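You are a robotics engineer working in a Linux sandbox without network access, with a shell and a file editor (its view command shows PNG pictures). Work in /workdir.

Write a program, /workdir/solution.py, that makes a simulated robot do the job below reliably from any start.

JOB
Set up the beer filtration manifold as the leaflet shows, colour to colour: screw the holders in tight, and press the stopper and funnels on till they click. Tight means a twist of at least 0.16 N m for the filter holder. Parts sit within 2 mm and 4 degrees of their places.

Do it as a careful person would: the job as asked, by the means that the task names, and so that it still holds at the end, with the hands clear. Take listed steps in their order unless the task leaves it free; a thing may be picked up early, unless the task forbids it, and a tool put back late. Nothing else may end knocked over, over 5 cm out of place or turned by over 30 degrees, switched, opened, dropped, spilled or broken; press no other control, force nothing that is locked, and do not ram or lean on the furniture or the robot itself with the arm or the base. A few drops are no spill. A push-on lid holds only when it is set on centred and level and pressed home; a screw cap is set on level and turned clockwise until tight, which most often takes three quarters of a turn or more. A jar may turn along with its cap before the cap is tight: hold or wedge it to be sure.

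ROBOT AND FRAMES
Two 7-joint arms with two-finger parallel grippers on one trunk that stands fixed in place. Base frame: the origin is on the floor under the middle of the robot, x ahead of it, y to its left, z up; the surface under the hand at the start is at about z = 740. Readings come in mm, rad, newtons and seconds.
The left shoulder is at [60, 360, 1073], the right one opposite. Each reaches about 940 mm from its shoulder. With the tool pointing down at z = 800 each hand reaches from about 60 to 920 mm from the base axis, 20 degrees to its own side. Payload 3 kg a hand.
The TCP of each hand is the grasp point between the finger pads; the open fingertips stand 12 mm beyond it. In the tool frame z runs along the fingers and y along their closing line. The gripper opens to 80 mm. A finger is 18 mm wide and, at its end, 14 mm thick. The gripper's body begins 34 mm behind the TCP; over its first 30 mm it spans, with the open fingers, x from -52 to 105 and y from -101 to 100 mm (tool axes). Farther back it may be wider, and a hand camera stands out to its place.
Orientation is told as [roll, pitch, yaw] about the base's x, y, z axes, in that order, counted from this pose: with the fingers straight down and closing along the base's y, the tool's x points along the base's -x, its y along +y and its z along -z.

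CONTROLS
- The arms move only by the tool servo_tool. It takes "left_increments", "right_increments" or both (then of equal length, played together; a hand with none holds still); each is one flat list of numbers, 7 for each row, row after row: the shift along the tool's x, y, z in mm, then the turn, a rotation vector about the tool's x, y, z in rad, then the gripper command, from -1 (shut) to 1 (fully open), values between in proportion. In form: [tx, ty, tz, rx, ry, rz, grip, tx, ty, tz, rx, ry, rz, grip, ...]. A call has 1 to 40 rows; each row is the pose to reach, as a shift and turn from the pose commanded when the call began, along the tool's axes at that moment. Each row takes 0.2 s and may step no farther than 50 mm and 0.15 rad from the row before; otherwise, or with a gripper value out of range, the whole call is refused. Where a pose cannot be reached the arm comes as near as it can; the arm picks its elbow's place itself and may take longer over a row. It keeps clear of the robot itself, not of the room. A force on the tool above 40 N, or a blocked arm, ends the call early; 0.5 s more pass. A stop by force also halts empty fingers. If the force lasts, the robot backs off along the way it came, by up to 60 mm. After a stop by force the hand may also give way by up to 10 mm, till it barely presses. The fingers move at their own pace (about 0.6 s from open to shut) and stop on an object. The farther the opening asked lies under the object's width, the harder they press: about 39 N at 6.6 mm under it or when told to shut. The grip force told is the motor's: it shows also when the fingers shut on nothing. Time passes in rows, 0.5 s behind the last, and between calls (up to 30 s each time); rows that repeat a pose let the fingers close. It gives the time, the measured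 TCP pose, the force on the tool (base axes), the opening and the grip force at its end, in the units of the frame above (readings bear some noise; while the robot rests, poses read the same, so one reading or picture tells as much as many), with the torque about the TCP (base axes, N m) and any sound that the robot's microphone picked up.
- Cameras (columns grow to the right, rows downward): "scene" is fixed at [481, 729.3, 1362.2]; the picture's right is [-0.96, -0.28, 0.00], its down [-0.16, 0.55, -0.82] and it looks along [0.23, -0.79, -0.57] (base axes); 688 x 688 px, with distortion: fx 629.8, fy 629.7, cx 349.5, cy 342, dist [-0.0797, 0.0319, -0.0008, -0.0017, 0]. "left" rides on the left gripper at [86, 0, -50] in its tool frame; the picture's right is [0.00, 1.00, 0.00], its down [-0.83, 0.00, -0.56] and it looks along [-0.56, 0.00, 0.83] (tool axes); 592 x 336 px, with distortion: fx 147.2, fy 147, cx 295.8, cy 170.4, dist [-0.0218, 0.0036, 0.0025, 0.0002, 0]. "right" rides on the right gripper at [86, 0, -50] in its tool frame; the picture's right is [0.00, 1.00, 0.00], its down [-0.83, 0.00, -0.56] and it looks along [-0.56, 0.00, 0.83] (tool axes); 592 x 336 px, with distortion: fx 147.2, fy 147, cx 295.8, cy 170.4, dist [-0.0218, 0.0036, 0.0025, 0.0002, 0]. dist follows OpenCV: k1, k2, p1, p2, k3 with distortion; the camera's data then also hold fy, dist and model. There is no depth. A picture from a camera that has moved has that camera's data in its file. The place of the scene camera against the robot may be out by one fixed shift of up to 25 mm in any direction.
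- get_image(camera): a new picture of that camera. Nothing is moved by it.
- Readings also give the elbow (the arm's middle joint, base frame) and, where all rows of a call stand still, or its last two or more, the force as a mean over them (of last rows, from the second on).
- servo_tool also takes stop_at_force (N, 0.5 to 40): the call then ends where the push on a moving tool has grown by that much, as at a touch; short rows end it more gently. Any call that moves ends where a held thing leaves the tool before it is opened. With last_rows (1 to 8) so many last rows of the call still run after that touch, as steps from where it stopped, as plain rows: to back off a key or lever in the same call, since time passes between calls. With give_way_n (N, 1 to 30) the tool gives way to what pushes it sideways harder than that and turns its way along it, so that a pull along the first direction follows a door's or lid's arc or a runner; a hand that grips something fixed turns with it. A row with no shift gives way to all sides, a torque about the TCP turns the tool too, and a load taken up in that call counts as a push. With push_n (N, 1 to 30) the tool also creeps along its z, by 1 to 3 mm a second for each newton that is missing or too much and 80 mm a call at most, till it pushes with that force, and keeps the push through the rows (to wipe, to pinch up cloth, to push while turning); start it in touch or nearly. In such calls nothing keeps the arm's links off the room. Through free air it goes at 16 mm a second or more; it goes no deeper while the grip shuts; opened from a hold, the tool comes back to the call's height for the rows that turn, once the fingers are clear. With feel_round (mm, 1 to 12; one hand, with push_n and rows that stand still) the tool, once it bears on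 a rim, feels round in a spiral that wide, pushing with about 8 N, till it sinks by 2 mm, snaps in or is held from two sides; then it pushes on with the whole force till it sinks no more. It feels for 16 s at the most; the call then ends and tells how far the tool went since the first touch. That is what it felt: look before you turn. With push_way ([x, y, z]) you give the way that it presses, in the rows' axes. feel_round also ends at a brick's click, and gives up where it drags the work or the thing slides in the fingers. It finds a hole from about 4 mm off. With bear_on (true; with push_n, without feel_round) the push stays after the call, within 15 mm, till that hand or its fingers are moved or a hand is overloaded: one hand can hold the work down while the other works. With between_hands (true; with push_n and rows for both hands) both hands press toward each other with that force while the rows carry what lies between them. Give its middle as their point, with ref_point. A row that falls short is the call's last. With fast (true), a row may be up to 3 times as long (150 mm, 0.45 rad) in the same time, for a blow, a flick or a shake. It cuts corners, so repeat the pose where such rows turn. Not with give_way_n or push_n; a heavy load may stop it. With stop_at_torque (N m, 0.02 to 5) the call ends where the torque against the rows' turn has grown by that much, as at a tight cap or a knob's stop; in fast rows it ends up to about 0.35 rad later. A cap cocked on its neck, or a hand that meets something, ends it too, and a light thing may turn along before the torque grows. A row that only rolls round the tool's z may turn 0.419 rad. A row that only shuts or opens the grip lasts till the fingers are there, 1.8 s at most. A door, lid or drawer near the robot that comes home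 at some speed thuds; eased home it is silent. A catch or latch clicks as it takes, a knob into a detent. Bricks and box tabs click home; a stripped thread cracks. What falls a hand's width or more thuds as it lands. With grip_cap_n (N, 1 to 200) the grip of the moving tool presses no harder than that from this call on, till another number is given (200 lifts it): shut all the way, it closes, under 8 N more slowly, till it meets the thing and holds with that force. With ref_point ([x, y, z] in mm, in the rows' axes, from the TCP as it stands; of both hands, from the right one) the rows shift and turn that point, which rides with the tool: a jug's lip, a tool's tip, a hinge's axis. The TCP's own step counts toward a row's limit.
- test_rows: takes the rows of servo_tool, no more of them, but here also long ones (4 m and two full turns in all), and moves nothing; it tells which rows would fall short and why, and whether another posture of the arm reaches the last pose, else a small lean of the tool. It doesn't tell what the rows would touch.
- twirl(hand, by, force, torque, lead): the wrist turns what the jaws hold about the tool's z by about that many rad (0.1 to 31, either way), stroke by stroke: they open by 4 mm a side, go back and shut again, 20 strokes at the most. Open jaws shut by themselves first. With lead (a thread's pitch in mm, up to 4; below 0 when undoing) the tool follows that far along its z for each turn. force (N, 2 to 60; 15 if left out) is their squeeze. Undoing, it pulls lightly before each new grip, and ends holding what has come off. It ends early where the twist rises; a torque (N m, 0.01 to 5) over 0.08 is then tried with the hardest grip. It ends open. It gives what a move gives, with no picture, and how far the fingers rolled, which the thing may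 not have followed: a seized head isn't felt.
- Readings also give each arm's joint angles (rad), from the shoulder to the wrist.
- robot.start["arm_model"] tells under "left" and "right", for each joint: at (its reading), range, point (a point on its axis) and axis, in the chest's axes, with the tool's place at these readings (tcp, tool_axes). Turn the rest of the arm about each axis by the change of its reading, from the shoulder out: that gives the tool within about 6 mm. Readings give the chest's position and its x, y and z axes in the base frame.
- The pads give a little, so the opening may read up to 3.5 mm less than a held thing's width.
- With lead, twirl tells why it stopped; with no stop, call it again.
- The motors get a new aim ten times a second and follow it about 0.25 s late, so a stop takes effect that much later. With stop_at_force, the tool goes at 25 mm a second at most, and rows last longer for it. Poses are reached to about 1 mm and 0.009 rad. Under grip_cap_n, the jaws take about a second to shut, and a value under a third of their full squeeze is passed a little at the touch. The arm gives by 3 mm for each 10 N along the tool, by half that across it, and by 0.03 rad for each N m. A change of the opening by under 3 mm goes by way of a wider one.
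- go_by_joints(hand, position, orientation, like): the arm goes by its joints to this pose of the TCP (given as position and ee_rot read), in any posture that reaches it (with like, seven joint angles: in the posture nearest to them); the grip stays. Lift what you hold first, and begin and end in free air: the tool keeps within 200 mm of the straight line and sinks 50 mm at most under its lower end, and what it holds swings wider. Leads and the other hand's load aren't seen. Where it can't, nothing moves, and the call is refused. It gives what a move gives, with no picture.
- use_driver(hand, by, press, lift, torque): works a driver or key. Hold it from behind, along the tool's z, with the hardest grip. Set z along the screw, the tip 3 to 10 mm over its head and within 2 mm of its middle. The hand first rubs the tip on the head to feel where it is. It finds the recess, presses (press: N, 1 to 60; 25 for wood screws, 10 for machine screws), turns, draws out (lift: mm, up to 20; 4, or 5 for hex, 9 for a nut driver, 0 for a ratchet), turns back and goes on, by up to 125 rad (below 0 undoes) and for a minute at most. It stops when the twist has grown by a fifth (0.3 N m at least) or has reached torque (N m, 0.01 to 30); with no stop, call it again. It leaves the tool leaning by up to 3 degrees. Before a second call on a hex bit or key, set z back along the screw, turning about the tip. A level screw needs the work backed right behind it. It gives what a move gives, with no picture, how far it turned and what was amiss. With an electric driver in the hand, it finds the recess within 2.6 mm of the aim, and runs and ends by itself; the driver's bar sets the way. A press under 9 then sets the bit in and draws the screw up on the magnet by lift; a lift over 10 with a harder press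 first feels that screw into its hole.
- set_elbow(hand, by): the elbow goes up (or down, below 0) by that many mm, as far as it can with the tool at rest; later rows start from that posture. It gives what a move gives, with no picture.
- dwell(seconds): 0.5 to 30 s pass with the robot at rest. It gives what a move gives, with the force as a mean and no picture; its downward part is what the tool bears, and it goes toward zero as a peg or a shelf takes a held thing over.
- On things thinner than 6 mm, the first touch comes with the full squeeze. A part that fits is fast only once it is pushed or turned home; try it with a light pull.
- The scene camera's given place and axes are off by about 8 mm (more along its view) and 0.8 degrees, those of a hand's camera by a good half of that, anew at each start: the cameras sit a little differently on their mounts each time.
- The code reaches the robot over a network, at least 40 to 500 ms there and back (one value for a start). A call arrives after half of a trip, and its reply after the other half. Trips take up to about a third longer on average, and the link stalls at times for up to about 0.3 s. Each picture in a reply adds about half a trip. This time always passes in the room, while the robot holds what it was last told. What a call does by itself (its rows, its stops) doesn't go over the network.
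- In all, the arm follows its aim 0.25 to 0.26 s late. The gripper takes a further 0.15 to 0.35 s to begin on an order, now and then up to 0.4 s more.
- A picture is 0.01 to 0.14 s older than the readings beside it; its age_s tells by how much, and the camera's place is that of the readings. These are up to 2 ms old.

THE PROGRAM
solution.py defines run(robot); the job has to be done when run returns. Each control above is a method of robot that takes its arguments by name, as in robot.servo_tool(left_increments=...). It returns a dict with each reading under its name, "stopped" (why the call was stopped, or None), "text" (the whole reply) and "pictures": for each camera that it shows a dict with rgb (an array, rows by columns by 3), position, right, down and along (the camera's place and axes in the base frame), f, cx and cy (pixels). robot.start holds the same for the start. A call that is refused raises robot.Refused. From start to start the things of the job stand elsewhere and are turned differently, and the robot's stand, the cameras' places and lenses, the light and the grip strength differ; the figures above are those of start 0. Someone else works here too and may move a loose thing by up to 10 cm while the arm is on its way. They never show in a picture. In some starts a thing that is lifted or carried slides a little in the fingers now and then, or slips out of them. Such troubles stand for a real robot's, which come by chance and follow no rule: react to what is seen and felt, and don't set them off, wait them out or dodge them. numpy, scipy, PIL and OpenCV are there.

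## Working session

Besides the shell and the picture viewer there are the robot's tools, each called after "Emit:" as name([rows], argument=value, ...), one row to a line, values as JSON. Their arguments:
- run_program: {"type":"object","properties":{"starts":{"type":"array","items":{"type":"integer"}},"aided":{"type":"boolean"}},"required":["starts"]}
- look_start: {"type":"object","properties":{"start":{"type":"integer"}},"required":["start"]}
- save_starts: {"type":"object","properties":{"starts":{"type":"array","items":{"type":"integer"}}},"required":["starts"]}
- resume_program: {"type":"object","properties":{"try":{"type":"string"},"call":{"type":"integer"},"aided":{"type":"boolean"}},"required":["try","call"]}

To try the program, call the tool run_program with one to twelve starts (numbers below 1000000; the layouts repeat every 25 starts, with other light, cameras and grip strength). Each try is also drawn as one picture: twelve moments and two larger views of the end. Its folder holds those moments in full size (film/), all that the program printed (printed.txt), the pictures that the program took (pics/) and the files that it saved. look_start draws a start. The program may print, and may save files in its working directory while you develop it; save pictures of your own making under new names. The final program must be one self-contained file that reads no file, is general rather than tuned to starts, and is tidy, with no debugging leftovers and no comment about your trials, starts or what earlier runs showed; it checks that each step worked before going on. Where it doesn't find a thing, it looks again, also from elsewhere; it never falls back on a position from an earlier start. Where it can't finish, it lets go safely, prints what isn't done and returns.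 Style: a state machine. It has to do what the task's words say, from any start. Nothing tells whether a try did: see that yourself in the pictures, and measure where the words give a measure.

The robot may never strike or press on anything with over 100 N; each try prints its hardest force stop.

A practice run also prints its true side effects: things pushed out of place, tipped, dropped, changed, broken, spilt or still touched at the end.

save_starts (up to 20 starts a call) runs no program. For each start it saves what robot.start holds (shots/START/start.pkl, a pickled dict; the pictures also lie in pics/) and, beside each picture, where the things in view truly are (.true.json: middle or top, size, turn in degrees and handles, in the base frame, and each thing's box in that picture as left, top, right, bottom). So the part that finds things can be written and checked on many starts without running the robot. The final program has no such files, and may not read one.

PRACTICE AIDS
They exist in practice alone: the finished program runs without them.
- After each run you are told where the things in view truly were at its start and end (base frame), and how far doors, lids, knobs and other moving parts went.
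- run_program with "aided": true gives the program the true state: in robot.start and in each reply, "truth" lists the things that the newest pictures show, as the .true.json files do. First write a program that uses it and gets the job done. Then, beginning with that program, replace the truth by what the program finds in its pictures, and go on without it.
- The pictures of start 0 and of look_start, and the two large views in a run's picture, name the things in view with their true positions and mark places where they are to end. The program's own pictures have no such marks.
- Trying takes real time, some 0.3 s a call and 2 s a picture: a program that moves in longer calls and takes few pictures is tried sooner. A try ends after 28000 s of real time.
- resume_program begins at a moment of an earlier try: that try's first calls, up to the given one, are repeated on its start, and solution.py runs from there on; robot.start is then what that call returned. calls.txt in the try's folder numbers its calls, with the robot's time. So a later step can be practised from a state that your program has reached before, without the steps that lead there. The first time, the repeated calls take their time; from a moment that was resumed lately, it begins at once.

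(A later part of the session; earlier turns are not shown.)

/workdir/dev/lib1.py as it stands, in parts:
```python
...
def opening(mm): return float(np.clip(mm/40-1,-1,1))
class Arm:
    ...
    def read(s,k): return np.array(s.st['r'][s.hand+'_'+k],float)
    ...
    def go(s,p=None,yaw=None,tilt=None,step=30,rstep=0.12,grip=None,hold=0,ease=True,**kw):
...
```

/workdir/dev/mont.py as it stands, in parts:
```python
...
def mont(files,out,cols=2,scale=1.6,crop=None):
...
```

```bash
cd /workdir; d=$(ls -d runs/* | tail -1); echo $d; head -32 $d/printed.txt | cut -c1-300
```

```text
runs/010_start0
start t 92.9 p [709.9, 35.2, 841.9] rot [-2.000e-03 -5.000e-03 -4.115e+00] F [0.0, -1.1, -0.3] M [0.01, -0.01, 0.02] w 69.5 ff 0.1 ['left_mean force: [0.04, -0.17, -0.1]', 'fingers rolled: 1.1', 'strokes: 3', 'stopped: the twist at the wrist rose to the torque asked for']
[-0.023, 0.97, 0.674, 1.388, -0.656, 1.014, -3.328]
   deviation [-1.7  1.9  1.7] [0. 0. 0.]
sintered disc down t 116.1 p [748.6, -333.8, 767.6] rot [0. 0. 0.] F [-0.2, 0.0, 0.1] M [0.0, 0.01, 0.0] w 50.3 ff 0.0 []
shut t 118.3 p [748.8, -333.9, 768.2] rot [0. 0. 0.] F [0.5, -0.2, 0.5] M [0.01, 0.04, 0.0] w 33.9 ff 10.4 ['right_mean force: [-0.13, -0.03, -0.09]']
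up t 121.4 p [748.3, -334.8, 902.5] rot [0. 0. 0.] F [-0.2, -1.0, -0.3] M [-0.03, 0.0, 0.01] w 33.8 ff 10.5 []
   T sintered disc [709.0, 36.0, 855.0] yaw -60.0 tilt 0 [851.0, 859.0]
in t 131.0 p [711.4, 35.8, 852.5] rot [-0.002  0.002  0.503] F [0.1, 0.5, 0.4] M [-0.02, -0.01, -0.02] w 33.7 ff 10.9 ['TOUCH17']
   T sintered disc [710.0, 35.0, 841.0] yaw -60.0 tilt 0 [837.0, 845.0]
open t 132.7 p [711.4, 35.8, 852.4] rot [-0.002  0.002  0.503] F [0.5, 0.5, -0.4] M [0.0, 0.02, 0.01] w 49.5 ff 0.1 ['right_mean force: [-0.02, -0.02, 0.32]']
   T sintered disc [710.0, 35.0, 841.0] yaw -60.0 tilt 0 [837.0, 845.0]
gasket ring down t 143.9 p [679.3, -336.5, 766.8] rot [0.002 0.003 0.   ] F [-0.5, 0.2, -0.4] M [0.01, -0.03, -0.01] w 59.6 ff 0.1 []
shut t 146.2 p [679.3, -336.5, 766.9] rot [0.002 0.002 0.   ] F [0.6, 0.2, 0.2] M [-0.04, 0.02, -0.01] w 44.7 ff 9.8 ['right_mean force: [-0.11, -0.27, 0.06]']
up t 149.3 p [679.1, -337.3, 899.4] rot [0.002 0.002 0.   ] F [0.5, -0.2, -1.1] M [-0.01, 0.01, 0.0] w 44.7 ff 9.1 []
   T gasket ring [709.0, 36.0, 858.0] yaw -60.0 tilt 3 [854.0, 861.0]
in t 158.8 p [711.5, 35.8, 854.7] rot [-0.002  0.002  0.499] F [-0.4, -0.7, 0.6] M [0.02, 0.0, -0.02] w 44.7 ff 9.5 ['TOUCH16']
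   T gasket ring [710.0, 35.0, 844.0] yaw -60.0 tilt 3 [840.0, 847.0]
open t 160.4 p [711.6, 35.6, 854.7] rot [-0.002  0.002  0.499] F [-0.1, 0.5, -0.1] M [0.0, -0.02, 0.0] w 59.6 ff 0.0 ['right_mean force: [-0.05, -0.19, -0.09]']
   T gasket ring [710.0, 35.0, 843.0] yaw -61.0 tilt 0 [840.0, 845.0]
   deviation [2.5 0.1 2.3] [-0.002  0.001 -0.001]
down t 175.9 p [600.5, 114.8, 814.3] rot [-0.002  0.002  0.   ] F [0.1, 0.0, -0.4] M [0.0, -0.04, -0.01] w 79.7 ff 0.0 []
shut t 178.3 p [600.0, 114.6, 814.5] rot [0.    0.002 0.002] F [-0.7, -0.8, 0.4] M [0.01, -0.02, -0.04] w 51.8 ff 38.6 ['left_mean force: [0.04, 0.01, 0.07]']
in t 187.0 p [709.6, 34.3, 918.4] rot [ 0.003 -0.004  0.004] F [0.5, 0.3, -0.2] M [0.03, -0.01, 0.01] w 51.8 ff 39.4 ['TOUCH7']
   T filter funnel [708.0, 34.0, 883.0] yaw 15.0 tilt 0 [844.0, 922.0]
press t 188.2 p [709.3, 34.1, 918.0] rot [ 0.003 -0.004  0.004] F [2.1, 0.0, 3.1] M [0.0, -0.2, -0.02] w 51.8 ff 38.5 []
press t 189.0 p [710.0, 34.3, 917.3] rot [ 0.005 -0.004  0.004] F [0.7, 0.4, 5.5] M [0.1, -0.15, 0.0] w 51.8 ff 39.1 []
press t 189.9 p [709.9, 34.3, 917.3] rot [ 0.005 -0.004  0.004] F [0.3, 1.0, 4.4] M [0.09, -0.2, 0.01] w 51.8 ff 39.3 []
press t 190.7 p [709.8, 34.3, 913.1] rot [0.005 0.    0.005] F [1.8, 1.4, -0.1] M [0.08, -0.12, -0.01] w 51.8 ff 39.0 []
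press t 191.6 p [710.0, 34.3, 913.0] rot [0.003 0.    0.004] F [0.3, 1.7, 2.1] M [0.1, -0.07, -0.02] w 51.8 ff 39.0 []
press t 192.4 p [710.5, 34.0, 912.4] rot [ 0.009 -0.004  0.005] F [0.9, 1.9, 5.4] M [0.3, -0.12, 0.03] w 51.8 ff 38.7 []
press t 193.3 p [710.4, 34.1, 908.9] rot [ 0.007 -0.002  0.003] F [2.6, 2.2, 1.5] M [0.17, -0.14, -0.03] w 51.8 ff 38.7 []
press t 194.1 p [710.3, 34.4, 908.9] rot [ 0.005 -0.003  0.003] F [2.0, 1.8, 1.3] M [0.08, -0.21, -0.01] w 51.8 ff 38.9 []
```

```bash
cd /workdir; cat > dev/t3.py <<'E'
import sys; sys.path.insert(0,'dev')
from cam import *; from mont import mont; import pickle
ims=[]
for n in ['h1','h2','sin0','sin1','sin2','gas0','gas1','gas2','fun1','lid1']:
    r,s=pickle.load(open(f'runs/010_start0/{n}.pkl','rb'))
    c=list(r['pictures'].values())[0]
    ims.append(c['rgb'][90:320,216:376,::-1].copy())
mont(ims,'dev/a.png',5,2.4)
E
python3 dev/t3.py
```

```text
(no output)
```

View /workdir/dev/a.png

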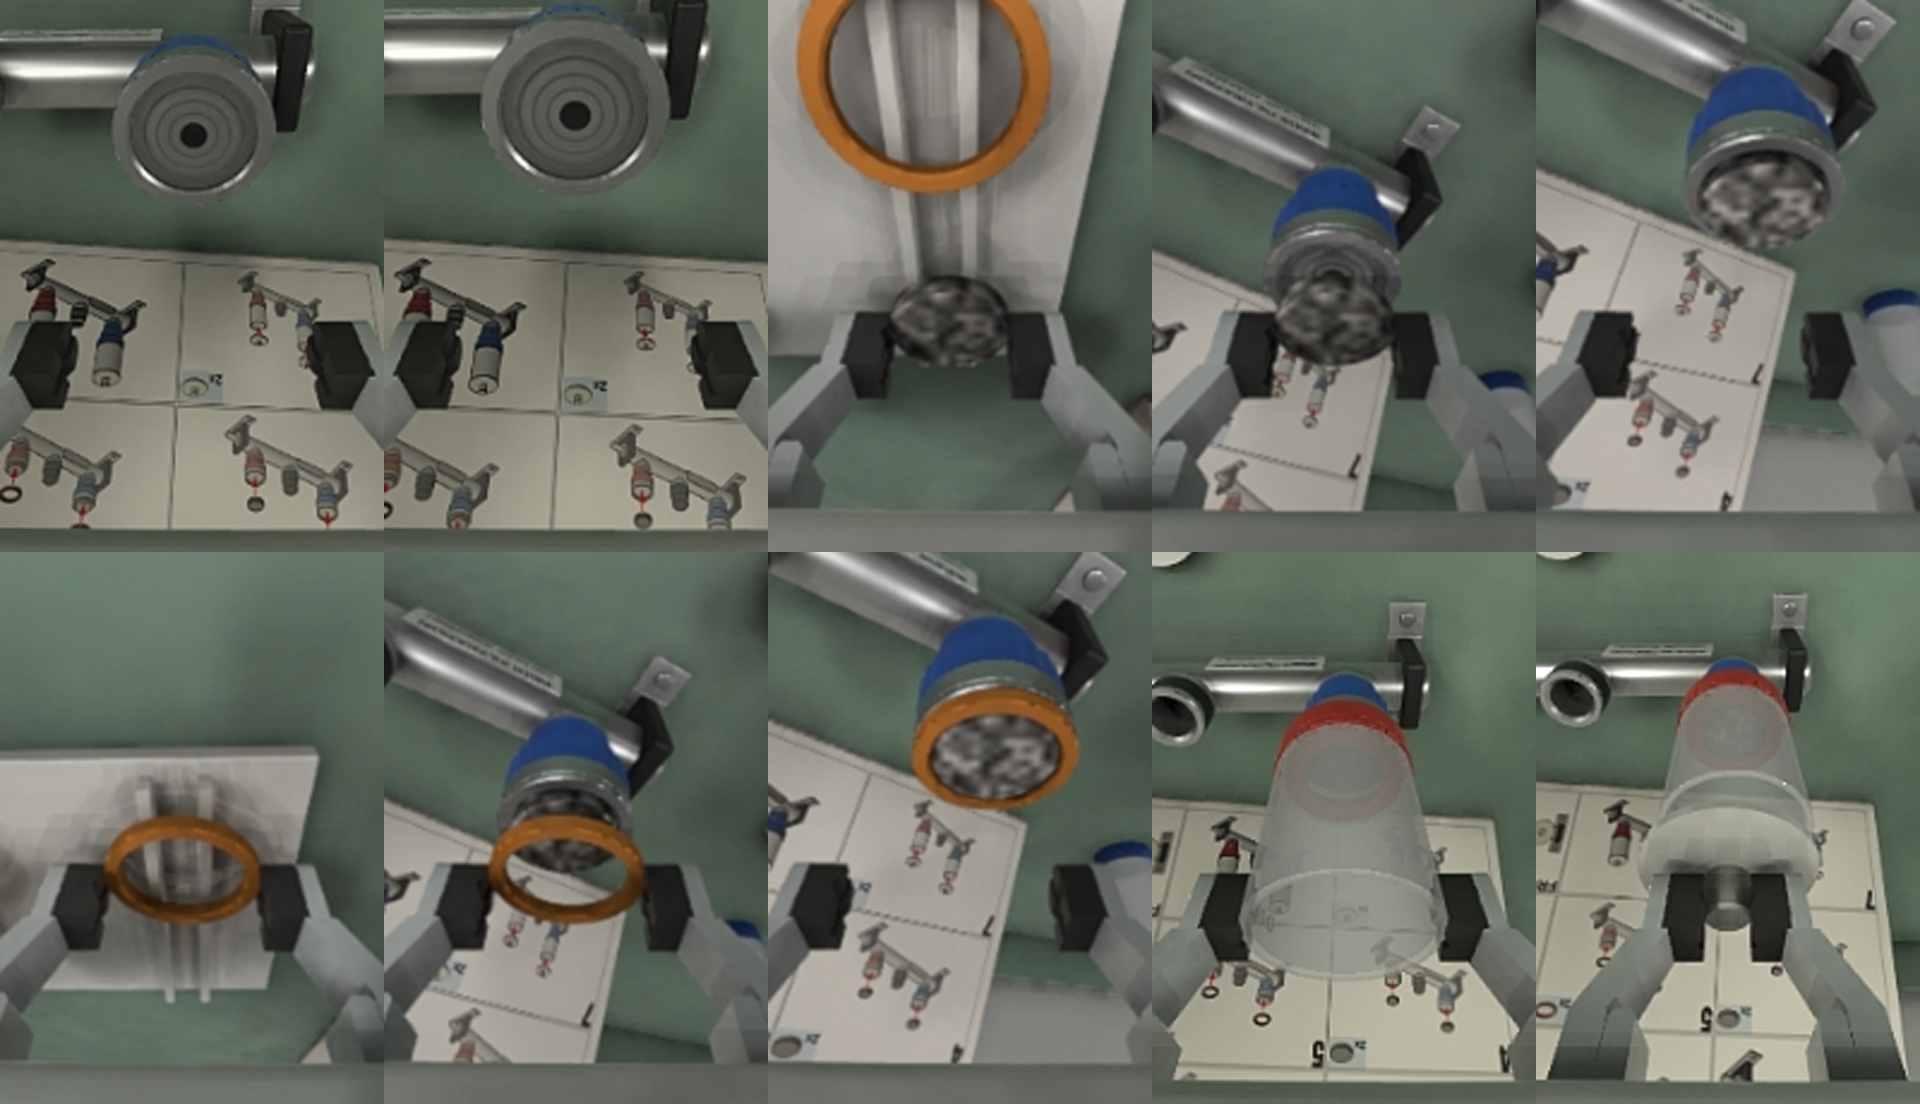

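```bash
cd /workdir; cat > dev/layouts.py <<'E'
import json
M=[(710,-60),(510,40),(660,40),(560,40),(610,90),(610,40),(510,-60),(610,-10),(610,-10),(560,-60),(660,40),(660,-60),(560,40),(660,-110),(610,-10),(660,90),(560,40),(660,90),(610,-10),(610,40),(610,-10),(610,40),(560,40),(560,-60),(560,-110)]
def layout(i):
    T={}
    for c in ['scene','left','right']:
        for t in json.load(open(f'/workdir/shots/{i%25}/pics/000_{c}.true.json'))['things']:
            T[(t['name'],tuple(t['centre']))]=t
    return list(T.values())
E
python3 - <<'E'
import sys; sys.path.insert(0,'dev')
from layouts import *
tab=[(M[i],[(t['name'],t['centre'][0],t['centre'][1],t['foot_top_z'][1]) for t in layout(i) if t['name'].split()[-1] in('holder','funnel','lid','stopper','disc','ring')]) for i in range(25)]
s=open('dev/lib1.py').read()+f'\nTAB={tab}\n'+'''
def run(robot):
    st={'r':robot.start}
    L=Arm(robot,'left',st); Rr=Arm(robot,'right',st)
    tr=[(t['name'],t['centre'][0],t['centre'][1]) for t in robot.start['truth']]
    m,parts=max(TAB,key=lambda e:sum(any(a[0]==b[0] and abs(a[1]-b[1])+abs(a[2]-b[2])<4 for b in tr) for a in e[1]))
    m=np.array(m,float); data=[]; rng=np.random.default_rng(int(abs(robot.start['left_force'][0])*100+m[0]))
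    def shot(A,tag):
        r=robot.get_image(camera=A.hand)
        data.append(dict(hand=A.hand,tag=tag,p=A.p,rpy=A.rpy,pic=r['pictures'][A.hand],truth=r['truth']))
    def fit(A,p):
        s=np.array([60,360*A.sign]); v=p[:2]-s; d=np.linalg.norm(v)
        return np.r_[s+v*min(1,785/d),p[2]]
    for A in (L,Rr):
        A.go([430,430*A.sign,1000],0,0.2,hold=1,step=45); shot(A,'S1')
    for A in (L,Rr):
        s=A.sign
        A.go([430,130*s,1000],0,0.2,hold=1,step=45); shot(A,'S2')
        A.go([m[0]+20,m[1]+330*s,950],0,0,hold=1,step=45); shot(A,'S3')
        for dx,dy,z,yaw in [(50,40,940,0),(0,70,880,1.4),(40,60,865,0.3),(45,-30,870,-0.2),(0,-50,880,-1.4)]:
            p=fit(A,np.array([m[0]+dx,m[1]+dy*s,z]))
            A.go(p,yaw*s,0,hold=1,step=45,rstep=0.145); shot(A,'C')
        A.go(A.cp+[0,0,20])
        for n,x,y,top in sorted(parts,key=lambda t:t[2]*s):
            if (y>m[1])!=(s>0): continue
            head=np.arctan2(y-360*s,x-60)
            A.go(fit(A,np.array([x,y,max(835,top+50)])),np.clip(head+rng.uniform(-0.7,0.7),-0.9,0.9),rng.choice([0,0,-0.15]),hold=1,step=45,rstep=0.145,grip=opening(rng.uniform(50,80))); shot(A,n)
        A.go([430,430*s,1000],0,0,step=45)
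    pickle.dump((m,data),open('data.pkl','wb'))
'''
open('solution.py','w').write(s)
E
```

```text
(no output)
```

Emit:
run_program(starts=[100,101,102,105,106,108,111,113,117,118,119,123], aided=true)

```text
start 100: the program ran to its end; ended at 85 s after 58 calls; force stops 0; side effects: none; picture: runs/011_start100/film.png
truly, at the start (base frame, mm): sintered disc middle [748.0, -336.0, 757.0], turned -89.0 degrees; gasket ring middle [678.0, -338.0, 755.0], turned -89.0 degrees; funnel lid middle [615.0, -72.0, 752.0], turned -107.0 degrees; sintered disc middle [749.0, -420.0, 757.0], turned -89.0 degrees; gasket ring middle [679.0, -422.0, 755.0], turned -89.0 degrees; funnel lid middle [519.0, -6.0, 752.0], turned 151.0 degrees; filter holder middle [717.0, 335.0, 769.0], turned -95.0 degrees; filter funnel middle [865.0, 295.0, 779.0], turned -142.0 degrees; filter holder middle [709.0, 245.0, 769.0], turned -95.0 degrees; filter funnel middle [599.0, 115.0, 779.0], turned 15.0 degrees; rubber stopper middle [513.0, -175.0, 755.0], turned 64.0 degrees; socket block middle [713.0, 290.0, 752.0], turned -95.0 degrees; manifold leaflet middle [934.0, -47.0, 873.0], turned -95.0 degrees; drying board middle [713.0, -379.0, 746.0], turned -89.0 degrees
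truly, at the end (base frame, mm): sintered disc middle [748.0, -336.0, 757.0], turned -89.0 degrees; gasket ring middle [678.0, -338.0, 755.0], turned -89.0 degrees; funnel lid middle [615.0, -72.0, 752.0], turned -107.0 degrees; sintered disc middle [749.0, -420.0, 757.0], turned -89.0 degrees; gasket ring middle [679.0, -422.0, 755.0], turned -89.0 degrees; funnel lid middle [519.0, -6.0, 752.0], turned 151.0 degrees; filter holder middle [717.0, 335.0, 769.0], turned -95.0 degrees; filter funnel middle [865.0, 295.0, 779.0], turned -142.0 degrees; filter holder middle [709.0, 245.0, 769.0], turned -95.0 degrees; filter funnel middle [599.0, 115.0, 779.0], turned 15.0 degrees; rubber stopper middle [513.0, -175.0, 755.0], turned 64.0 degrees; air filter middle [565.0, 545.0, 769.0], turned -90.0 degrees; air filter middle [565.0, 600.0, 769.0], turned -90.0 degrees; spacer sleeve middle [565.0, 645.0, 762.0], turned -90.0 degrees; stirrer motor middle [680.0, 570.0, 778.0], turned -90.0 degrees; peg board middle [565.0, 670.0, 749.0], turned -90.0 degrees

start 101: the program ran to its end; ended at 91 s after 58 calls; force stops 0; side effects: none; picture: runs/011_start101/film.png
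truly, at the start (base frame, mm): sintered disc middle [452.0, -185.0, 757.0], turned -88.0 degrees; gasket ring middle [382.0, -187.0, 755.0], turned -88.0 degrees; funnel lid middle [275.0, 22.0, 752.0], turned 62.0 degrees; sintered disc middle [455.0, -268.0, 757.0], turned -88.0 degrees; gasket ring middle [385.0, -271.0, 755.0], turned -88.0 degrees; funnel lid middle [293.0, -172.0, 752.0], turned 18.0 degrees; filter holder middle [471.0, 382.0, 769.0], turned -68.0 degrees; filter funnel middle [396.0, 147.0, 779.0], turned 144.0 degrees; filter holder middle [505.0, 298.0, 769.0], turned -68.0 degrees; filter funnel middle [378.0, 276.0, 779.0], turned -27.0 degrees; rubber stopper middle [411.0, -79.0, 755.0], turned -127.0 degrees; socket block middle [488.0, 340.0, 752.0], turned -68.0 degrees; manifold leaflet middle [769.0, 154.0, 873.0], turned -84.0 degrees; drying board middle [418.0, -228.0, 746.0], turned -88.0 degrees
truly, at the end (base frame, mm): sintered disc middle [452.0, -185.0, 757.0], turned -88.0 degrees; gasket ring middle [382.0, -187.0, 755.0], turned -88.0 degrees; funnel lid middle [275.0, 22.0, 752.0], turned 62.0 degrees; sintered disc middle [455.0, -268.0, 757.0], turned -88.0 degrees; gasket ring middle [385.0, -271.0, 755.0], turned -88.0 degrees; funnel lid middle [293.0, -172.0, 752.0], turned 18.0 degrees; filter holder middle [471.0, 382.0, 769.0], turned -68.0 degrees; filter funnel middle [396.0, 147.0, 779.0], turned 144.0 degrees; filter holder middle [505.0, 298.0, 769.0], turned -68.0 degrees; filter funnel middle [378.0, 276.0, 779.0], turned -27.0 degrees; rubber stopper middle [411.0, -79.0, 755.0], turned -127.0 degrees; socket block middle [488.0, 340.0, 752.0], turned -68.0 degrees; air filter middle [365.0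, 645.0, 769.0], turned -90.0 degrees; drying board middle [418.0, -228.0, 746.0], turned -88.0 degrees; stirrer motor middle [480.0, 670.0, 778.0], turned -90.0 degrees; sparger tube middle [585.0, 695.0, 829.0], turned -90.0 degrees

start 102: the program ran to its end; ended at 87 s after 58 calls; force stops 0; side effects: none; picture: runs/011_start102/film.png
truly, at the start (base frame, mm): sintered disc middle [830.0, -245.0, 757.0], turned -121.0 degrees; gasket ring middle [770.0, -209.0, 755.0], turned -121.0 degrees; funnel lid middle [600.0, 114.0, 752.0], turned -101.0 degrees; sintered disc middle [786.0, -317.0, 757.0], turned -121.0 degrees; gasket ring middle [726.0, -280.0, 755.0], turned -121.0 degrees; funnel lid middle [514.0, -241.0, 752.0], turned -65.0 degrees; filter holder middle [673.0, 408.0, 769.0], turned -69.0 degrees; filter funnel middle [496.0, 3.0, 779.0], turned 57.0 degrees; filter holder middle [705.0, 324.0, 769.0], turned -69.0 degrees; filter funnel middle [752.0, -3.0, 779.0], turned -54.0 degrees; rubber stopper middle [444.0, 81.0, 755.0], turned 97.0 degrees; drying board middle [778.0, -263.0, 746.0], turned -121.0 degrees; socket block middle [689.0, 366.0, 752.0], turned -69.0 degrees
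truly, at the end (base frame, mm): sintered disc middle [830.0, -245.0, 757.0], turned -121.0 degrees; gasket ring middle [770.0, -209.0, 755.0], turned -121.0 degrees; funnel lid middle [600.0, 114.0, 752.0], turned -101.0 degrees; sintered disc middle [786.0, -317.0, 757.0], turned -121.0 degrees; gasket ring middle [726.0, -280.0, 755.0], turned -121.0 degrees; funnel lid middle [514.0, -241.0, 752.0], turned -65.0 degrees; filter holder middle [673.0, 408.0, 769.0], turned -69.0 degrees; filter funnel middle [496.0, 3.0, 779.0], turned 57.0 degrees; filter holder middle [705.0, 324.0, 769.0], turned -69.0 degrees; filter funnel middle [775.0, -59.0, 779.0], turned -55.0 degrees; rubber stopper middle [444.0, 81.0, 755.0], turned 97.0 degrees; hose plug middle [456.0, -658.0, 748.0], turned 0.0 degrees; socket block middle [689.0, 366.0, 752.0], turned -69.0 degrees; hose plug middle [516.0, -698.0, 748.0], turned 0.0 degrees; sparger tube middle [735.0, 695.0, 829.0], turned -90.0 degrees

start 105: the program ran to its end; ended at 91 s after 58 calls; force stops 0; side effects: none; picture: runs/011_start105/film.png
truly, at the start (base frame, mm): sintered disc middle [714.0, -211.0, 757.0], turned -81.0 degrees; gasket ring middle [645.0, -223.0, 755.0], turned -81.0 degrees; funnel lid middle [468.0, -163.0, 752.0], turned 121.0 degrees; sintered disc middle [727.0, -294.0, 757.0], turned -81.0 degrees; gasket ring middle [658.0, -305.0, 755.0], turned -81.0 degrees; funnel lid middle [521.0, -289.0, 752.0], turned -25.0 degrees; filter holder middle [549.0, 390.0, 769.0], turned -84.0 degrees; filter funnel middle [566.0, 28.0, 779.0], turned -155.0 degrees; filter holder middle [557.0, 300.0, 769.0], turned -84.0 degrees; filter funnel middle [721.0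, 4.0, 779.0], turned -161.0 degrees; rubber stopper middle [406.0, 226.0, 755.0], turned -157.0 degrees; drying board middle [686.0, -258.0, 746.0], turned -81.0 degrees; manifold leaflet middle [922.0, -30.0, 873.0], turned -90.0 degrees; socket block middle [553.0, 345.0, 752.0], turned -84.0 degrees
truly, at the end (base frame, mm): sintered disc middle [714.0, -211.0, 757.0], turned -81.0 degrees; gasket ring middle [645.0, -223.0, 755.0], turned -81.0 degrees; funnel lid middle [468.0, -163.0, 752.0], turned 121.0 degrees; sintered disc middle [727.0, -294.0, 757.0], turned -81.0 degrees; gasket ring middle [658.0, -305.0, 755.0], turned -81.0 degrees; funnel lid middle [521.0, -289.0, 752.0], turned -25.0 degrees; filter holder middle [549.0, 390.0, 769.0], turned -84.0 degrees; filter funnel middle [566.0, 28.0, 779.0], turned -155.0 degrees; filter holder middle [557.0, 300.0, 769.0], turned -84.0 degrees; filter funnel middle [721.0, 4.0, 779.0], turned -161.0 degrees; rubber stopper middle [406.0, 226.0, 755.0], turned -157.0 degrees; socket block middle [553.0, 345.0, 752.0], turned -84.0 degrees; air filter middle [465.0, 645.0, 769.0], turned -90.0 degrees; hose plug middle [406.0, -658.0, 748.0], turned 0.0 degrees; air filter middle [465.0, 700.0, 769.0], turned -90.0 degrees; stirrer motor middle [580.0, 670.0, 778.0], turned -90.0 degrees

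start 106: the program ran to its end; ended at 76 s after 58 calls; force stops 0; side effects: none; picture: runs/011_start106/film.png
truly, at the start (base frame, mm): sintered disc middle [506.0, -278.0, 757.0], turned -77.0 degrees; gasket ring middle [437.0, -294.0, 755.0], turned -77.0 degrees; funnel lid middle [448.0, -532.0, 752.0], turned -147.0 degrees; sintered disc middle [524.0, -360.0, 757.0], turned -77.0 degrees; gasket ring middle [456.0, -375.0, 755.0], turned -77.0 degrees; funnel lid middle [467.0, -97.0, 752.0], turned 159.0 degrees; filter holder middle [640.0, 203.0, 769.0], turned -106.0 degrees; filter funnel middle [348.0, 167.0, 779.0], turned -150.0 degrees; filter holder middle [615.0, 117.0, 769.0], turned -106.0 degrees; filter funnel middle [677.0, 306.0, 779.0], turned -78.0 degrees; rubber stopper middle [355.0, -18.0, 755.0], turned 145.0 degrees; drying board middle [481.0, -327.0, 746.0], turned -77.0 degrees; socket block middle [627.0, 160.0, 752.0], turned -106.0 degrees; manifold leaflet middle [748.0, -177.0, 873.0], turned -78.0 degrees
truly, at the end (base frame, mm): sintered disc middle [506.0, -278.0, 757.0], turned -77.0 degrees; gasket ring middle [437.0, -294.0, 755.0], turned -77.0 degrees; funnel lid middle [448.0, -532.0, 752.0], turned -147.0 degrees; sintered disc middle [524.0, -360.0, 757.0], turned -77.0 degrees; gasket ring middle [456.0, -375.0, 755.0], turned -77.0 degrees; funnel lid middle [467.0, -97.0, 752.0], turned 159.0 degrees; filter holder middle [640.0, 203.0, 769.0], turned -106.0 degrees; filter funnel middle [348.0, 167.0, 779.0], turned -150.0 degrees; filter holder middle [615.0, 117.0, 769.0], turned -106.0 degrees; filter funnel middle [677.0, 306.0, 779.0], turned -78.0 degrees; rubber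 stopper middle [355.0, -18.0, 755.0], turned 145.0 degrees; stirrer motor middle [480.0, 570.0, 778.0], turned -90.0 degrees; air filter middle [365.0, 545.0, 769.0], turned -90.0 degrees; sparger tube middle [585.0, 595.0, 829.0], turned -90.0 degrees; drying board middle [481.0, -327.0, 746.0], turned -77.0 degrees; air filter middle [365.0, 600.0, 769.0], turned -90.0 degrees

start 108: the program ran to its end; ended at 76 s after 58 calls; force stops 0; side effects: none; picture: runs/011_start108/film.png
truly, at the start (base frame, mm): sintered disc middle [649.0, -293.0, 757.0], turned -73.0 degrees; gasket ring middle [582.0, -313.0, 755.0], turned -73.0 degrees; funnel lid middle [655.0, -80.0, 752.0], turned -178.0 degrees; sintered disc middle [673.0, -374.0, 757.0], turned -73.0 degrees; gasket ring middle [605.0, -394.0, 755.0], turned -73.0 degrees; funnel lid middle [547.0, -76.0, 752.0], turned -81.0 degrees; filter holder middle [624.0, 323.0, 769.0], turned -59.0 degrees; filter funnel middle [478.0, 313.0, 779.0], turned -133.0 degrees; filter holder middle [670.0, 245.0, 769.0], turned -59.0 degrees; filter funnel middle [426.0, 189.0, 779.0], turned 35.0 degrees; rubber stopper middle [471.0, 14.0, 755.0], turned 156.0 degrees; drying board middle [627.0, -343.0, 746.0], turned -73.0 degrees; socket block middle [647.0, 284.0, 752.0], turned -59.0 degrees
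truly, at the end (base frame, mm): sintered disc middle [649.0, -293.0, 757.0], turned -73.0 degrees; gasket ring middle [582.0, -313.0, 755.0], turned -73.0 degrees; funnel lid middle [655.0, -80.0, 752.0], turned -178.0 degrees; sintered disc middle [673.0, -374.0, 757.0], turned -73.0 degrees; gasket ring middle [605.0, -394.0, 755.0], turned -73.0 degrees; funnel lid middle [547.0, -76.0, 752.0], turned -81.0 degrees; filter holder middle [624.0, 323.0, 769.0], turned -59.0 degrees; filter funnel middle [478.0, 313.0, 779.0], turned -133.0 degrees; filter holder middle [670.0, 245.0, 769.0], turned -59.0 degrees; filter funnel middle [426.0, 189.0, 779.0], turned 35.0 degrees; rubber stopper middle [471.0, 14.0, 755.0], turned 156.0 degrees; air filter middle [465.0, 595.0, 769.0], turned -90.0 degrees; air filter middle [465.0, 650.0, 769.0], turned -90.0 degrees; stirrer motor middle [580.0, 620.0, 778.0], turned -90.0 degrees; drying board middle [627.0, -343.0, 746.0], turned -73.0 degrees; spacer sleeve middle [465.0, 695.0, 762.0], turned -90.0 degrees
   deviation [-0.9 -2.9  0.5] [ 0.     0.002 -0.004]

start 111: the program ran to its end; ended at 86 s after 58 calls; force stops 0; side effects: none; picture: runs/011_start111/film.png
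truly, at the start (base frame, mm): sintered disc middle [740.0, -259.0, 757.0], turned -75.0 degrees; gasket ring middle [672.0, -277.0, 755.0], turned -75.0 degrees; funnel lid middle [613.0, -115.0, 752.0], turned 44.0 degrees; sintered disc middle [761.0, -340.0, 757.0], turned -75.0 degrees; gasket ring middle [693.0, -358.0, 755.0], turned -75.0 degrees; funnel lid middle [524.0, -411.0, 752.0], turned -148.0 degrees; filter holder middle [677.0, 317.0, 769.0], turned -60.0 degrees; filter funnel middle [740.0, -90.0, 779.0], turned 30.0 degrees; filter holder middle [721.0, 239.0, 769.0], turned -60.0 degrees; filter funnel middle [465.0, 339.0, 779.0], turned 83.0 degrees; rubber stopper middle [542.0, -301.0, 755.0], turned -97.0 degrees; socket block middle [699.0, 278.0, 752.0], turned -60.0 degrees; drying board middle [717.0, -308.0, 746.0], turned -75.0 degrees
truly, at the end (base frame, mm): sintered disc middle [740.0, -259.0, 757.0], turned -75.0 degrees; gasket ring middle [672.0, -277.0, 755.0], turned -75.0 degrees; funnel lid middle [613.0, -115.0, 752.0], turned 44.0 degrees; sintered disc middle [761.0, -340.0, 757.0], turned -75.0 degrees; gasket ring middle [693.0, -358.0, 755.0], turned -75.0 degrees; funnel lid middle [524.0, -411.0, 752.0], turned -148.0 degrees; filter holder middle [677.0, 317.0, 769.0], turned -60.0 degrees; filter funnel middle [740.0, -90.0, 779.0], turned 30.0 degrees; filter holder middle [721.0, 239.0, 769.0], turned -60.0 degrees; filter funnel middle [465.0, 339.0, 779.0], turned 83.0 degrees; rubber stopper middle [542.0, -301.0, 755.0], turned -97.0 degrees; air filter middle [515.0, 545.0, 769.0], turned -90.0 degrees; air filter middle [515.0, 600.0, 769.0], turned -90.0 degrees; stirrer motor middle [630.0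, 570.0, 778.0], turned -90.0 degrees; spacer sleeve middle [515.0, 645.0, 762.0], turned -90.0 degrees; peg board middle [515.0, 670.0, 749.0], turned -90.0 degrees

start 113: the program ran to its end; ended at 92 s after 58 calls; force stops 0; side effects: none; picture: runs/011_start113/film.png
truly, at the start (base frame, mm): sintered disc middle [590.0, -310.0, 757.0], turned -109.0 degrees; gasket ring middle [523.0, -288.0, 755.0], turned -109.0 degrees; funnel lid middle [738.0, -88.0, 752.0], turned -124.0 degrees; sintered disc middle [563.0, -390.0, 757.0], turned -109.0 degrees; gasket ring middle [497.0, -367.0, 755.0], turned -109.0 degrees; funnel lid middle [574.0, -557.0, 752.0], turned 27.0 degrees; filter holder middle [640.0, 248.0, 769.0], turned -104.0 degrees; filter funnel middle [724.0, 48.0, 780.0], turned 76.0 degrees; filter holder middle [618.0, 160.0, 769.0], turned -104.0 degrees; filter funnel middle [610.0, -57.0, 779.0], turned -62.0 degrees; rubber stopper middle [604.0, -162.0, 755.0], turned -50.0 degrees; drying board middle [543.0, -339.0, 746.0], turned -109.0 degrees; socket block middle [629.0, 204.0, 752.0], turned -104.0 degrees
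truly, at the end (base frame, mm): sintered disc middle [590.0, -310.0, 757.0], turned -109.0 degrees; gasket ring middle [523.0, -288.0, 755.0], turned -109.0 degrees; funnel lid middle [738.0, -88.0, 752.0], turned -124.0 degrees; sintered disc middle [563.0, -390.0, 757.0], turned -109.0 degrees; gasket ring middle [497.0, -367.0, 755.0], turned -109.0 degrees; funnel lid middle [574.0, -557.0, 752.0], turned 27.0 degrees; filter holder middle [640.0, 248.0, 769.0], turned -104.0 degrees; filter funnel middle [724.0, 48.0, 780.0], turned 76.0 degrees; filter holder middle [618.0, 160.0, 769.0], turned -104.0 degrees; filter funnel middle [610.0, -57.0, 779.0], turned -62.0 degrees; rubber stopper middle [604.0, -162.0, 755.0], turned -50.0 degrees; air filter middle [515.0, 495.0, 769.0], turned -90.0 degrees; air filter middle [515.0, 550.0, 769.0], turned -90.0 degrees; drying board middle [543.0, -339.0, 746.0], turned -109.0 degrees; spacer sleeve middle [515.0, 595.0, 762.0], turned -90.0 degrees; peg board middle [515.0, 620.0, 749.0], turned -90.0 degrees
   deviation [1.1 2.4 2.2] [-0.003  0.     0.004]
   deviation [ 0.3 -3.  -2.2] [ 0.002 -0.002  0.002]

start 117: the program ran to its end; ended at 78 s after 58 calls; force stops 0; side effects: none; picture: runs/011_start117/film.png
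truly, at the start (base frame, mm): sintered disc middle [601.0, -168.0, 757.0], turned -113.0 degrees; gasket ring middle [537.0, -140.0, 755.0], turned -113.0 degrees; funnel lid middle [707.0, 50.0, 752.0], turned -90.0 degrees; sintered disc middle [568.0, -245.0, 757.0], turned -113.0 degrees; gasket ring middle [504.0, -217.0, 755.0], turned -113.0 degrees; funnel lid middle [608.0, 86.0, 752.0], turned -151.0 degrees; filter holder middle [599.0, 371.0, 769.0], turned -128.0 degrees; filter funnel middle [447.0, 330.0, 779.0], turned -155.0 degrees; filter holder middle [543.0, 300.0, 769.0], turned -128.0 degrees; filter funnel middle [481.0, 86.0, 779.0], turned 57.0 degrees; rubber stopper middle [762.0, 268.0, 755.0], turned 137.0 degrees; socket block middle [571.0, 335.0, 752.0], turned -128.0 degrees; drying board middle [553.0, -192.0, 746.0], turned -113.0 degrees; manifold leaflet middle [918.0, -68.0, 873.0], turned -85.0 degrees; air filter middle [515.0, 645.0, 769.0], turned -90.0 degrees; stirrer motor middle [630.0, 670.0, 778.0], turned -90.0 degrees
truly, at the end (base frame, mm): sintered disc middle [601.0, -168.0, 757.0], turned -113.0 degrees; gasket ring middle [537.0, -140.0, 755.0], turned -113.0 degrees; funnel lid middle [707.0, 50.0, 752.0], turned -90.0 degrees; sintered disc middle [568.0, -245.0, 757.0], turned -113.0 degrees; gasket ring middle [504.0, -217.0, 755.0], turned -113.0 degrees; funnel lid middle [608.0, 86.0, 752.0], turned -151.0 degrees; filter holder middle [599.0, 371.0, 769.0], turned -128.0 degrees; filter funnel middle [447.0, 330.0, 779.0], turned -155.0 degrees; filter holder middle [543.0, 300.0, 769.0], turned -128.0 degrees; filter funnel middle [481.0, 86.0, 779.0], turned 57.0 degrees; rubber stopper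 middle [762.0, 268.0, 755.0], turned 137.0 degrees; socket block middle [571.0, 335.0, 752.0], turned -128.0 degrees; air filter middle [515.0, 645.0, 769.0], turned -90.0 degrees; hose plug middle [456.0, -658.0, 748.0], turned 0.0 degrees; drying board middle [553.0, -192.0, 746.0], turned -113.0 degrees; hose plug middle [516.0, -698.0, 748.0], turned 0.0 degrees

start 118: the program ran to its end; ended at 83 s after 58 calls; force stops 0; side effects: none; picture: runs/011_start118/film.png
truly, at the start (base frame, mm): sintered disc middle [597.0, -309.0, 757.0], turned -115.0 degrees; gasket ring middle [534.0, -280.0, 755.0], turned -115.0 degrees; funnel lid middle [473.0, -20.0, 752.0], turned -179.0 degrees; sintered disc middle [562.0, -385.0, 757.0], turned -115.0 degrees; gasket ring middle [498.0, -356.0, 755.0], turned -115.0 degrees; funnel lid middle [434.0, -109.0, 752.0], turned -151.0 degrees; filter holder middle [638.0, 374.0, 769.0], turned -77.0 degrees; filter funnel middle [406.0, 229.0, 779.0], turned 20.0 degrees; filter holder middle [659.0, 286.0, 769.0], turned -77.0 degrees; filter funnel middle [705.0, 143.0, 779.0], turned -45.0 degrees; rubber stopper middle [529.0, 178.0, 755.0], turned -16.0 degrees; drying board middle [548.0, -332.0, 746.0], turned -115.0 degrees; socket block middle [648.0, 330.0, 752.0], turned -77.0 degrees; air filter middle [465.0, 595.0, 769.0], turned -90.0 degrees; manifold leaflet middle [904.0, 32.0, 873.0], turned -88.0 degrees
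truly, at the end (base frame, mm): sintered disc middle [597.0, -309.0, 757.0], turned -115.0 degrees; gasket ring middle [534.0, -280.0, 755.0], turned -115.0 degrees; funnel lid middle [473.0, -20.0, 752.0], turned -179.0 degrees; sintered disc middle [562.0, -385.0, 757.0], turned -115.0 degrees; gasket ring middle [498.0, -356.0, 755.0], turned -115.0 degrees; funnel lid middle [434.0, -109.0, 752.0], turned -151.0 degrees; filter holder middle [638.0, 374.0, 769.0], turned -77.0 degrees; filter funnel middle [406.0, 229.0, 779.0], turned 20.0 degrees; filter holder middle [659.0, 286.0, 769.0], turned -77.0 degrees; filter funnel middle [705.0, 143.0, 779.0], turned -45.0 degrees; rubber stopper middle [529.0, 178.0, 755.0], turned -16.0 degrees; drying board middle [548.0, -332.0, 746.0], turned -115.0 degrees; stirrer motor middle [580.0, 620.0, 778.0], turned -90.0 degrees; socket block middle [648.0, 330.0, 752.0], turned -77.0 degrees; sparger tube middle [685.0, 645.0, 829.0], turned -90.0 degrees; hose plug middle [406.0, -708.0, 748.0], turned 0.0 degrees

start 119: the program ran to its end; ended at 104 s after 58 calls; force stops 0; side effects: none; picture: runs/011_start119/film.png
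truly, at the start (base frame, mm): sintered disc middle [551.0, -199.0, 757.0], turned -82.0 degrees; gasket ring middle [482.0, -208.0, 755.0], turned -82.0 degrees; funnel lid middle [424.0, 4.0, 752.0], turned 141.0 degrees; sintered disc middle [562.0, -282.0, 757.0], turned -82.0 degrees; gasket ring middle [493.0, -291.0, 755.0], turned -82.0 degrees; funnel lid middle [676.0, 52.0, 752.0], turned 99.0 degrees; filter holder middle [612.0, 428.0, 769.0], turned -98.0 degrees; filter funnel middle [568.0, 55.0, 779.0], turned -111.0 degrees; filter holder middle [599.0, 339.0, 769.0], turned -98.0 degrees; filter funnel middle [413.0, 291.0, 779.0], turned -149.0 degrees; rubber stopper middle [486.0, 487.0, 755.0], turned -88.0 degrees; manifold leaflet middle [877.0, 24.0, 873.0], turned -86.0 degrees; socket block middle [605.0, 384.0, 752.0], turned -98.0 degrees; drying board middle [522.0, -245.0, 746.0], turned -82.0 degrees
truly, at the end (base frame, mm): sintered disc middle [551.0, -199.0, 757.0], turned -82.0 degrees; gasket ring middle [482.0, -208.0, 755.0], turned -82.0 degrees; funnel lid middle [424.0, 4.0, 752.0], turned 141.0 degrees; sintered disc middle [562.0, -282.0, 757.0], turned -82.0 degrees; gasket ring middle [493.0, -291.0, 755.0], turned -82.0 degrees; funnel lid middle [676.0, 52.0, 752.0], turned 99.0 degrees; filter holder middle [612.0, 428.0, 769.0], turned -98.0 degrees; filter funnel middle [568.0, 55.0, 779.0], turned -111.0 degrees; filter holder middle [599.0, 339.0, 769.0], turned -98.0 degrees; filter funnel middle [413.0, 291.0, 779.0], turned -149.0 degrees; rubber stopper middle [486.0, 487.0, 755.0], turned -88.0 degrees; socket block middle [605.0, 384.0, 752.0], turned -98.0 degrees; hose plug middle [406.0, -608.0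, 748.0], turned 0.0 degrees; drying board middle [522.0, -245.0, 746.0], turned -82.0 degrees; hose plug middle [466.0, -648.0, 748.0], turned 0.0 degrees; air filter middle [465.0, 695.0, 769.0], turned -90.0 degrees

start 123: the program ran to its end; ended at 89 s after 58 calls; force stops 0; side effects: none; picture: runs/011_start123/film.png
truly, at the start (base frame, mm): sintered disc middle [557.0, -301.0, 757.0], turned -63.0 degrees; gasket ring middle [494.0, -333.0, 755.0], turned -63.0 degrees; funnel lid middle [335.0, -56.0, 752.0], turned -126.0 degrees; sintered disc middle [595.0, -376.0, 757.0], turned -63.0 degrees; gasket ring middle [532.0, -407.0, 755.0], turned -63.0 degrees; funnel lid middle [366.0, -241.0, 752.0], turned -11.0 degrees; filter holder middle [686.0, 225.0, 769.0], turned -116.0 degrees; filter funnel middle [391.0, 48.0, 779.0], turned 155.0 degrees; filter holder middle [647.0, 144.0, 769.0], turned -116.0 degrees; filter funnel middle [359.0, 217.0, 779.0], turned 0.0 degrees; rubber stopper middle [519.0, 325.0, 755.0], turned -135.0 degrees; socket block middle [666.0, 185.0, 752.0], turned -116.0 degrees; manifold leaflet middle [809.0, -141.0, 873.0], turned -78.0 degrees; drying board middle [544.0, -354.0, 746.0], turned -63.0 degrees; sparger tube middle [635.0, 595.0, 829.0], turned -90.0 degrees
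truly, at the end (base frame, mm): sintered disc middle [557.0, -301.0, 757.0], turned -63.0 degrees; gasket ring middle [494.0, -333.0, 755.0], turned -63.0 degrees; funnel lid middle [335.0, -56.0, 752.0], turned -126.0 degrees; sintered disc middle [595.0, -376.0, 757.0], turned -63.0 degrees; gasket ring middle [532.0, -407.0, 755.0], turned -63.0 degrees; funnel lid middle [366.0, -241.0, 752.0], turned -11.0 degrees; filter holder middle [686.0, 225.0, 769.0], turned -116.0 degrees; filter funnel middle [391.0, 48.0, 779.0], turned 155.0 degrees; filter holder middle [647.0, 144.0, 769.0], turned -116.0 degrees; filter funnel middle [359.0, 217.0, 779.0], turned 0.0 degrees; rubber stopper middle [519.0, 325.0, 755.0], turned -135.0 degrees; air filter middle [415.0, 545.0, 769.0], turned -90.0 degrees; stirrer motor middle [530.0, 570.0, 778.0], turned -90.0 degrees; air filter middle [415.0, 600.0, 769.0], turned -90.0 degrees; drying board middle [544.0, -354.0, 746.0], turned -63.0 degrees; sparger tube middle [635.0, 595.0, 829.0], turned -90.0 degrees
```

```bash
ls /workdir/runs
```

```text
003_start2
004_start0
005_start0
006_start1
007_start0
008_start0
009_start0
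010_start0
011_start100
011_start101
011_start102
011_start105
011_start106
011_start108
011_start111
011_start113
011_start117
011_start118
011_start119
011_start123
```

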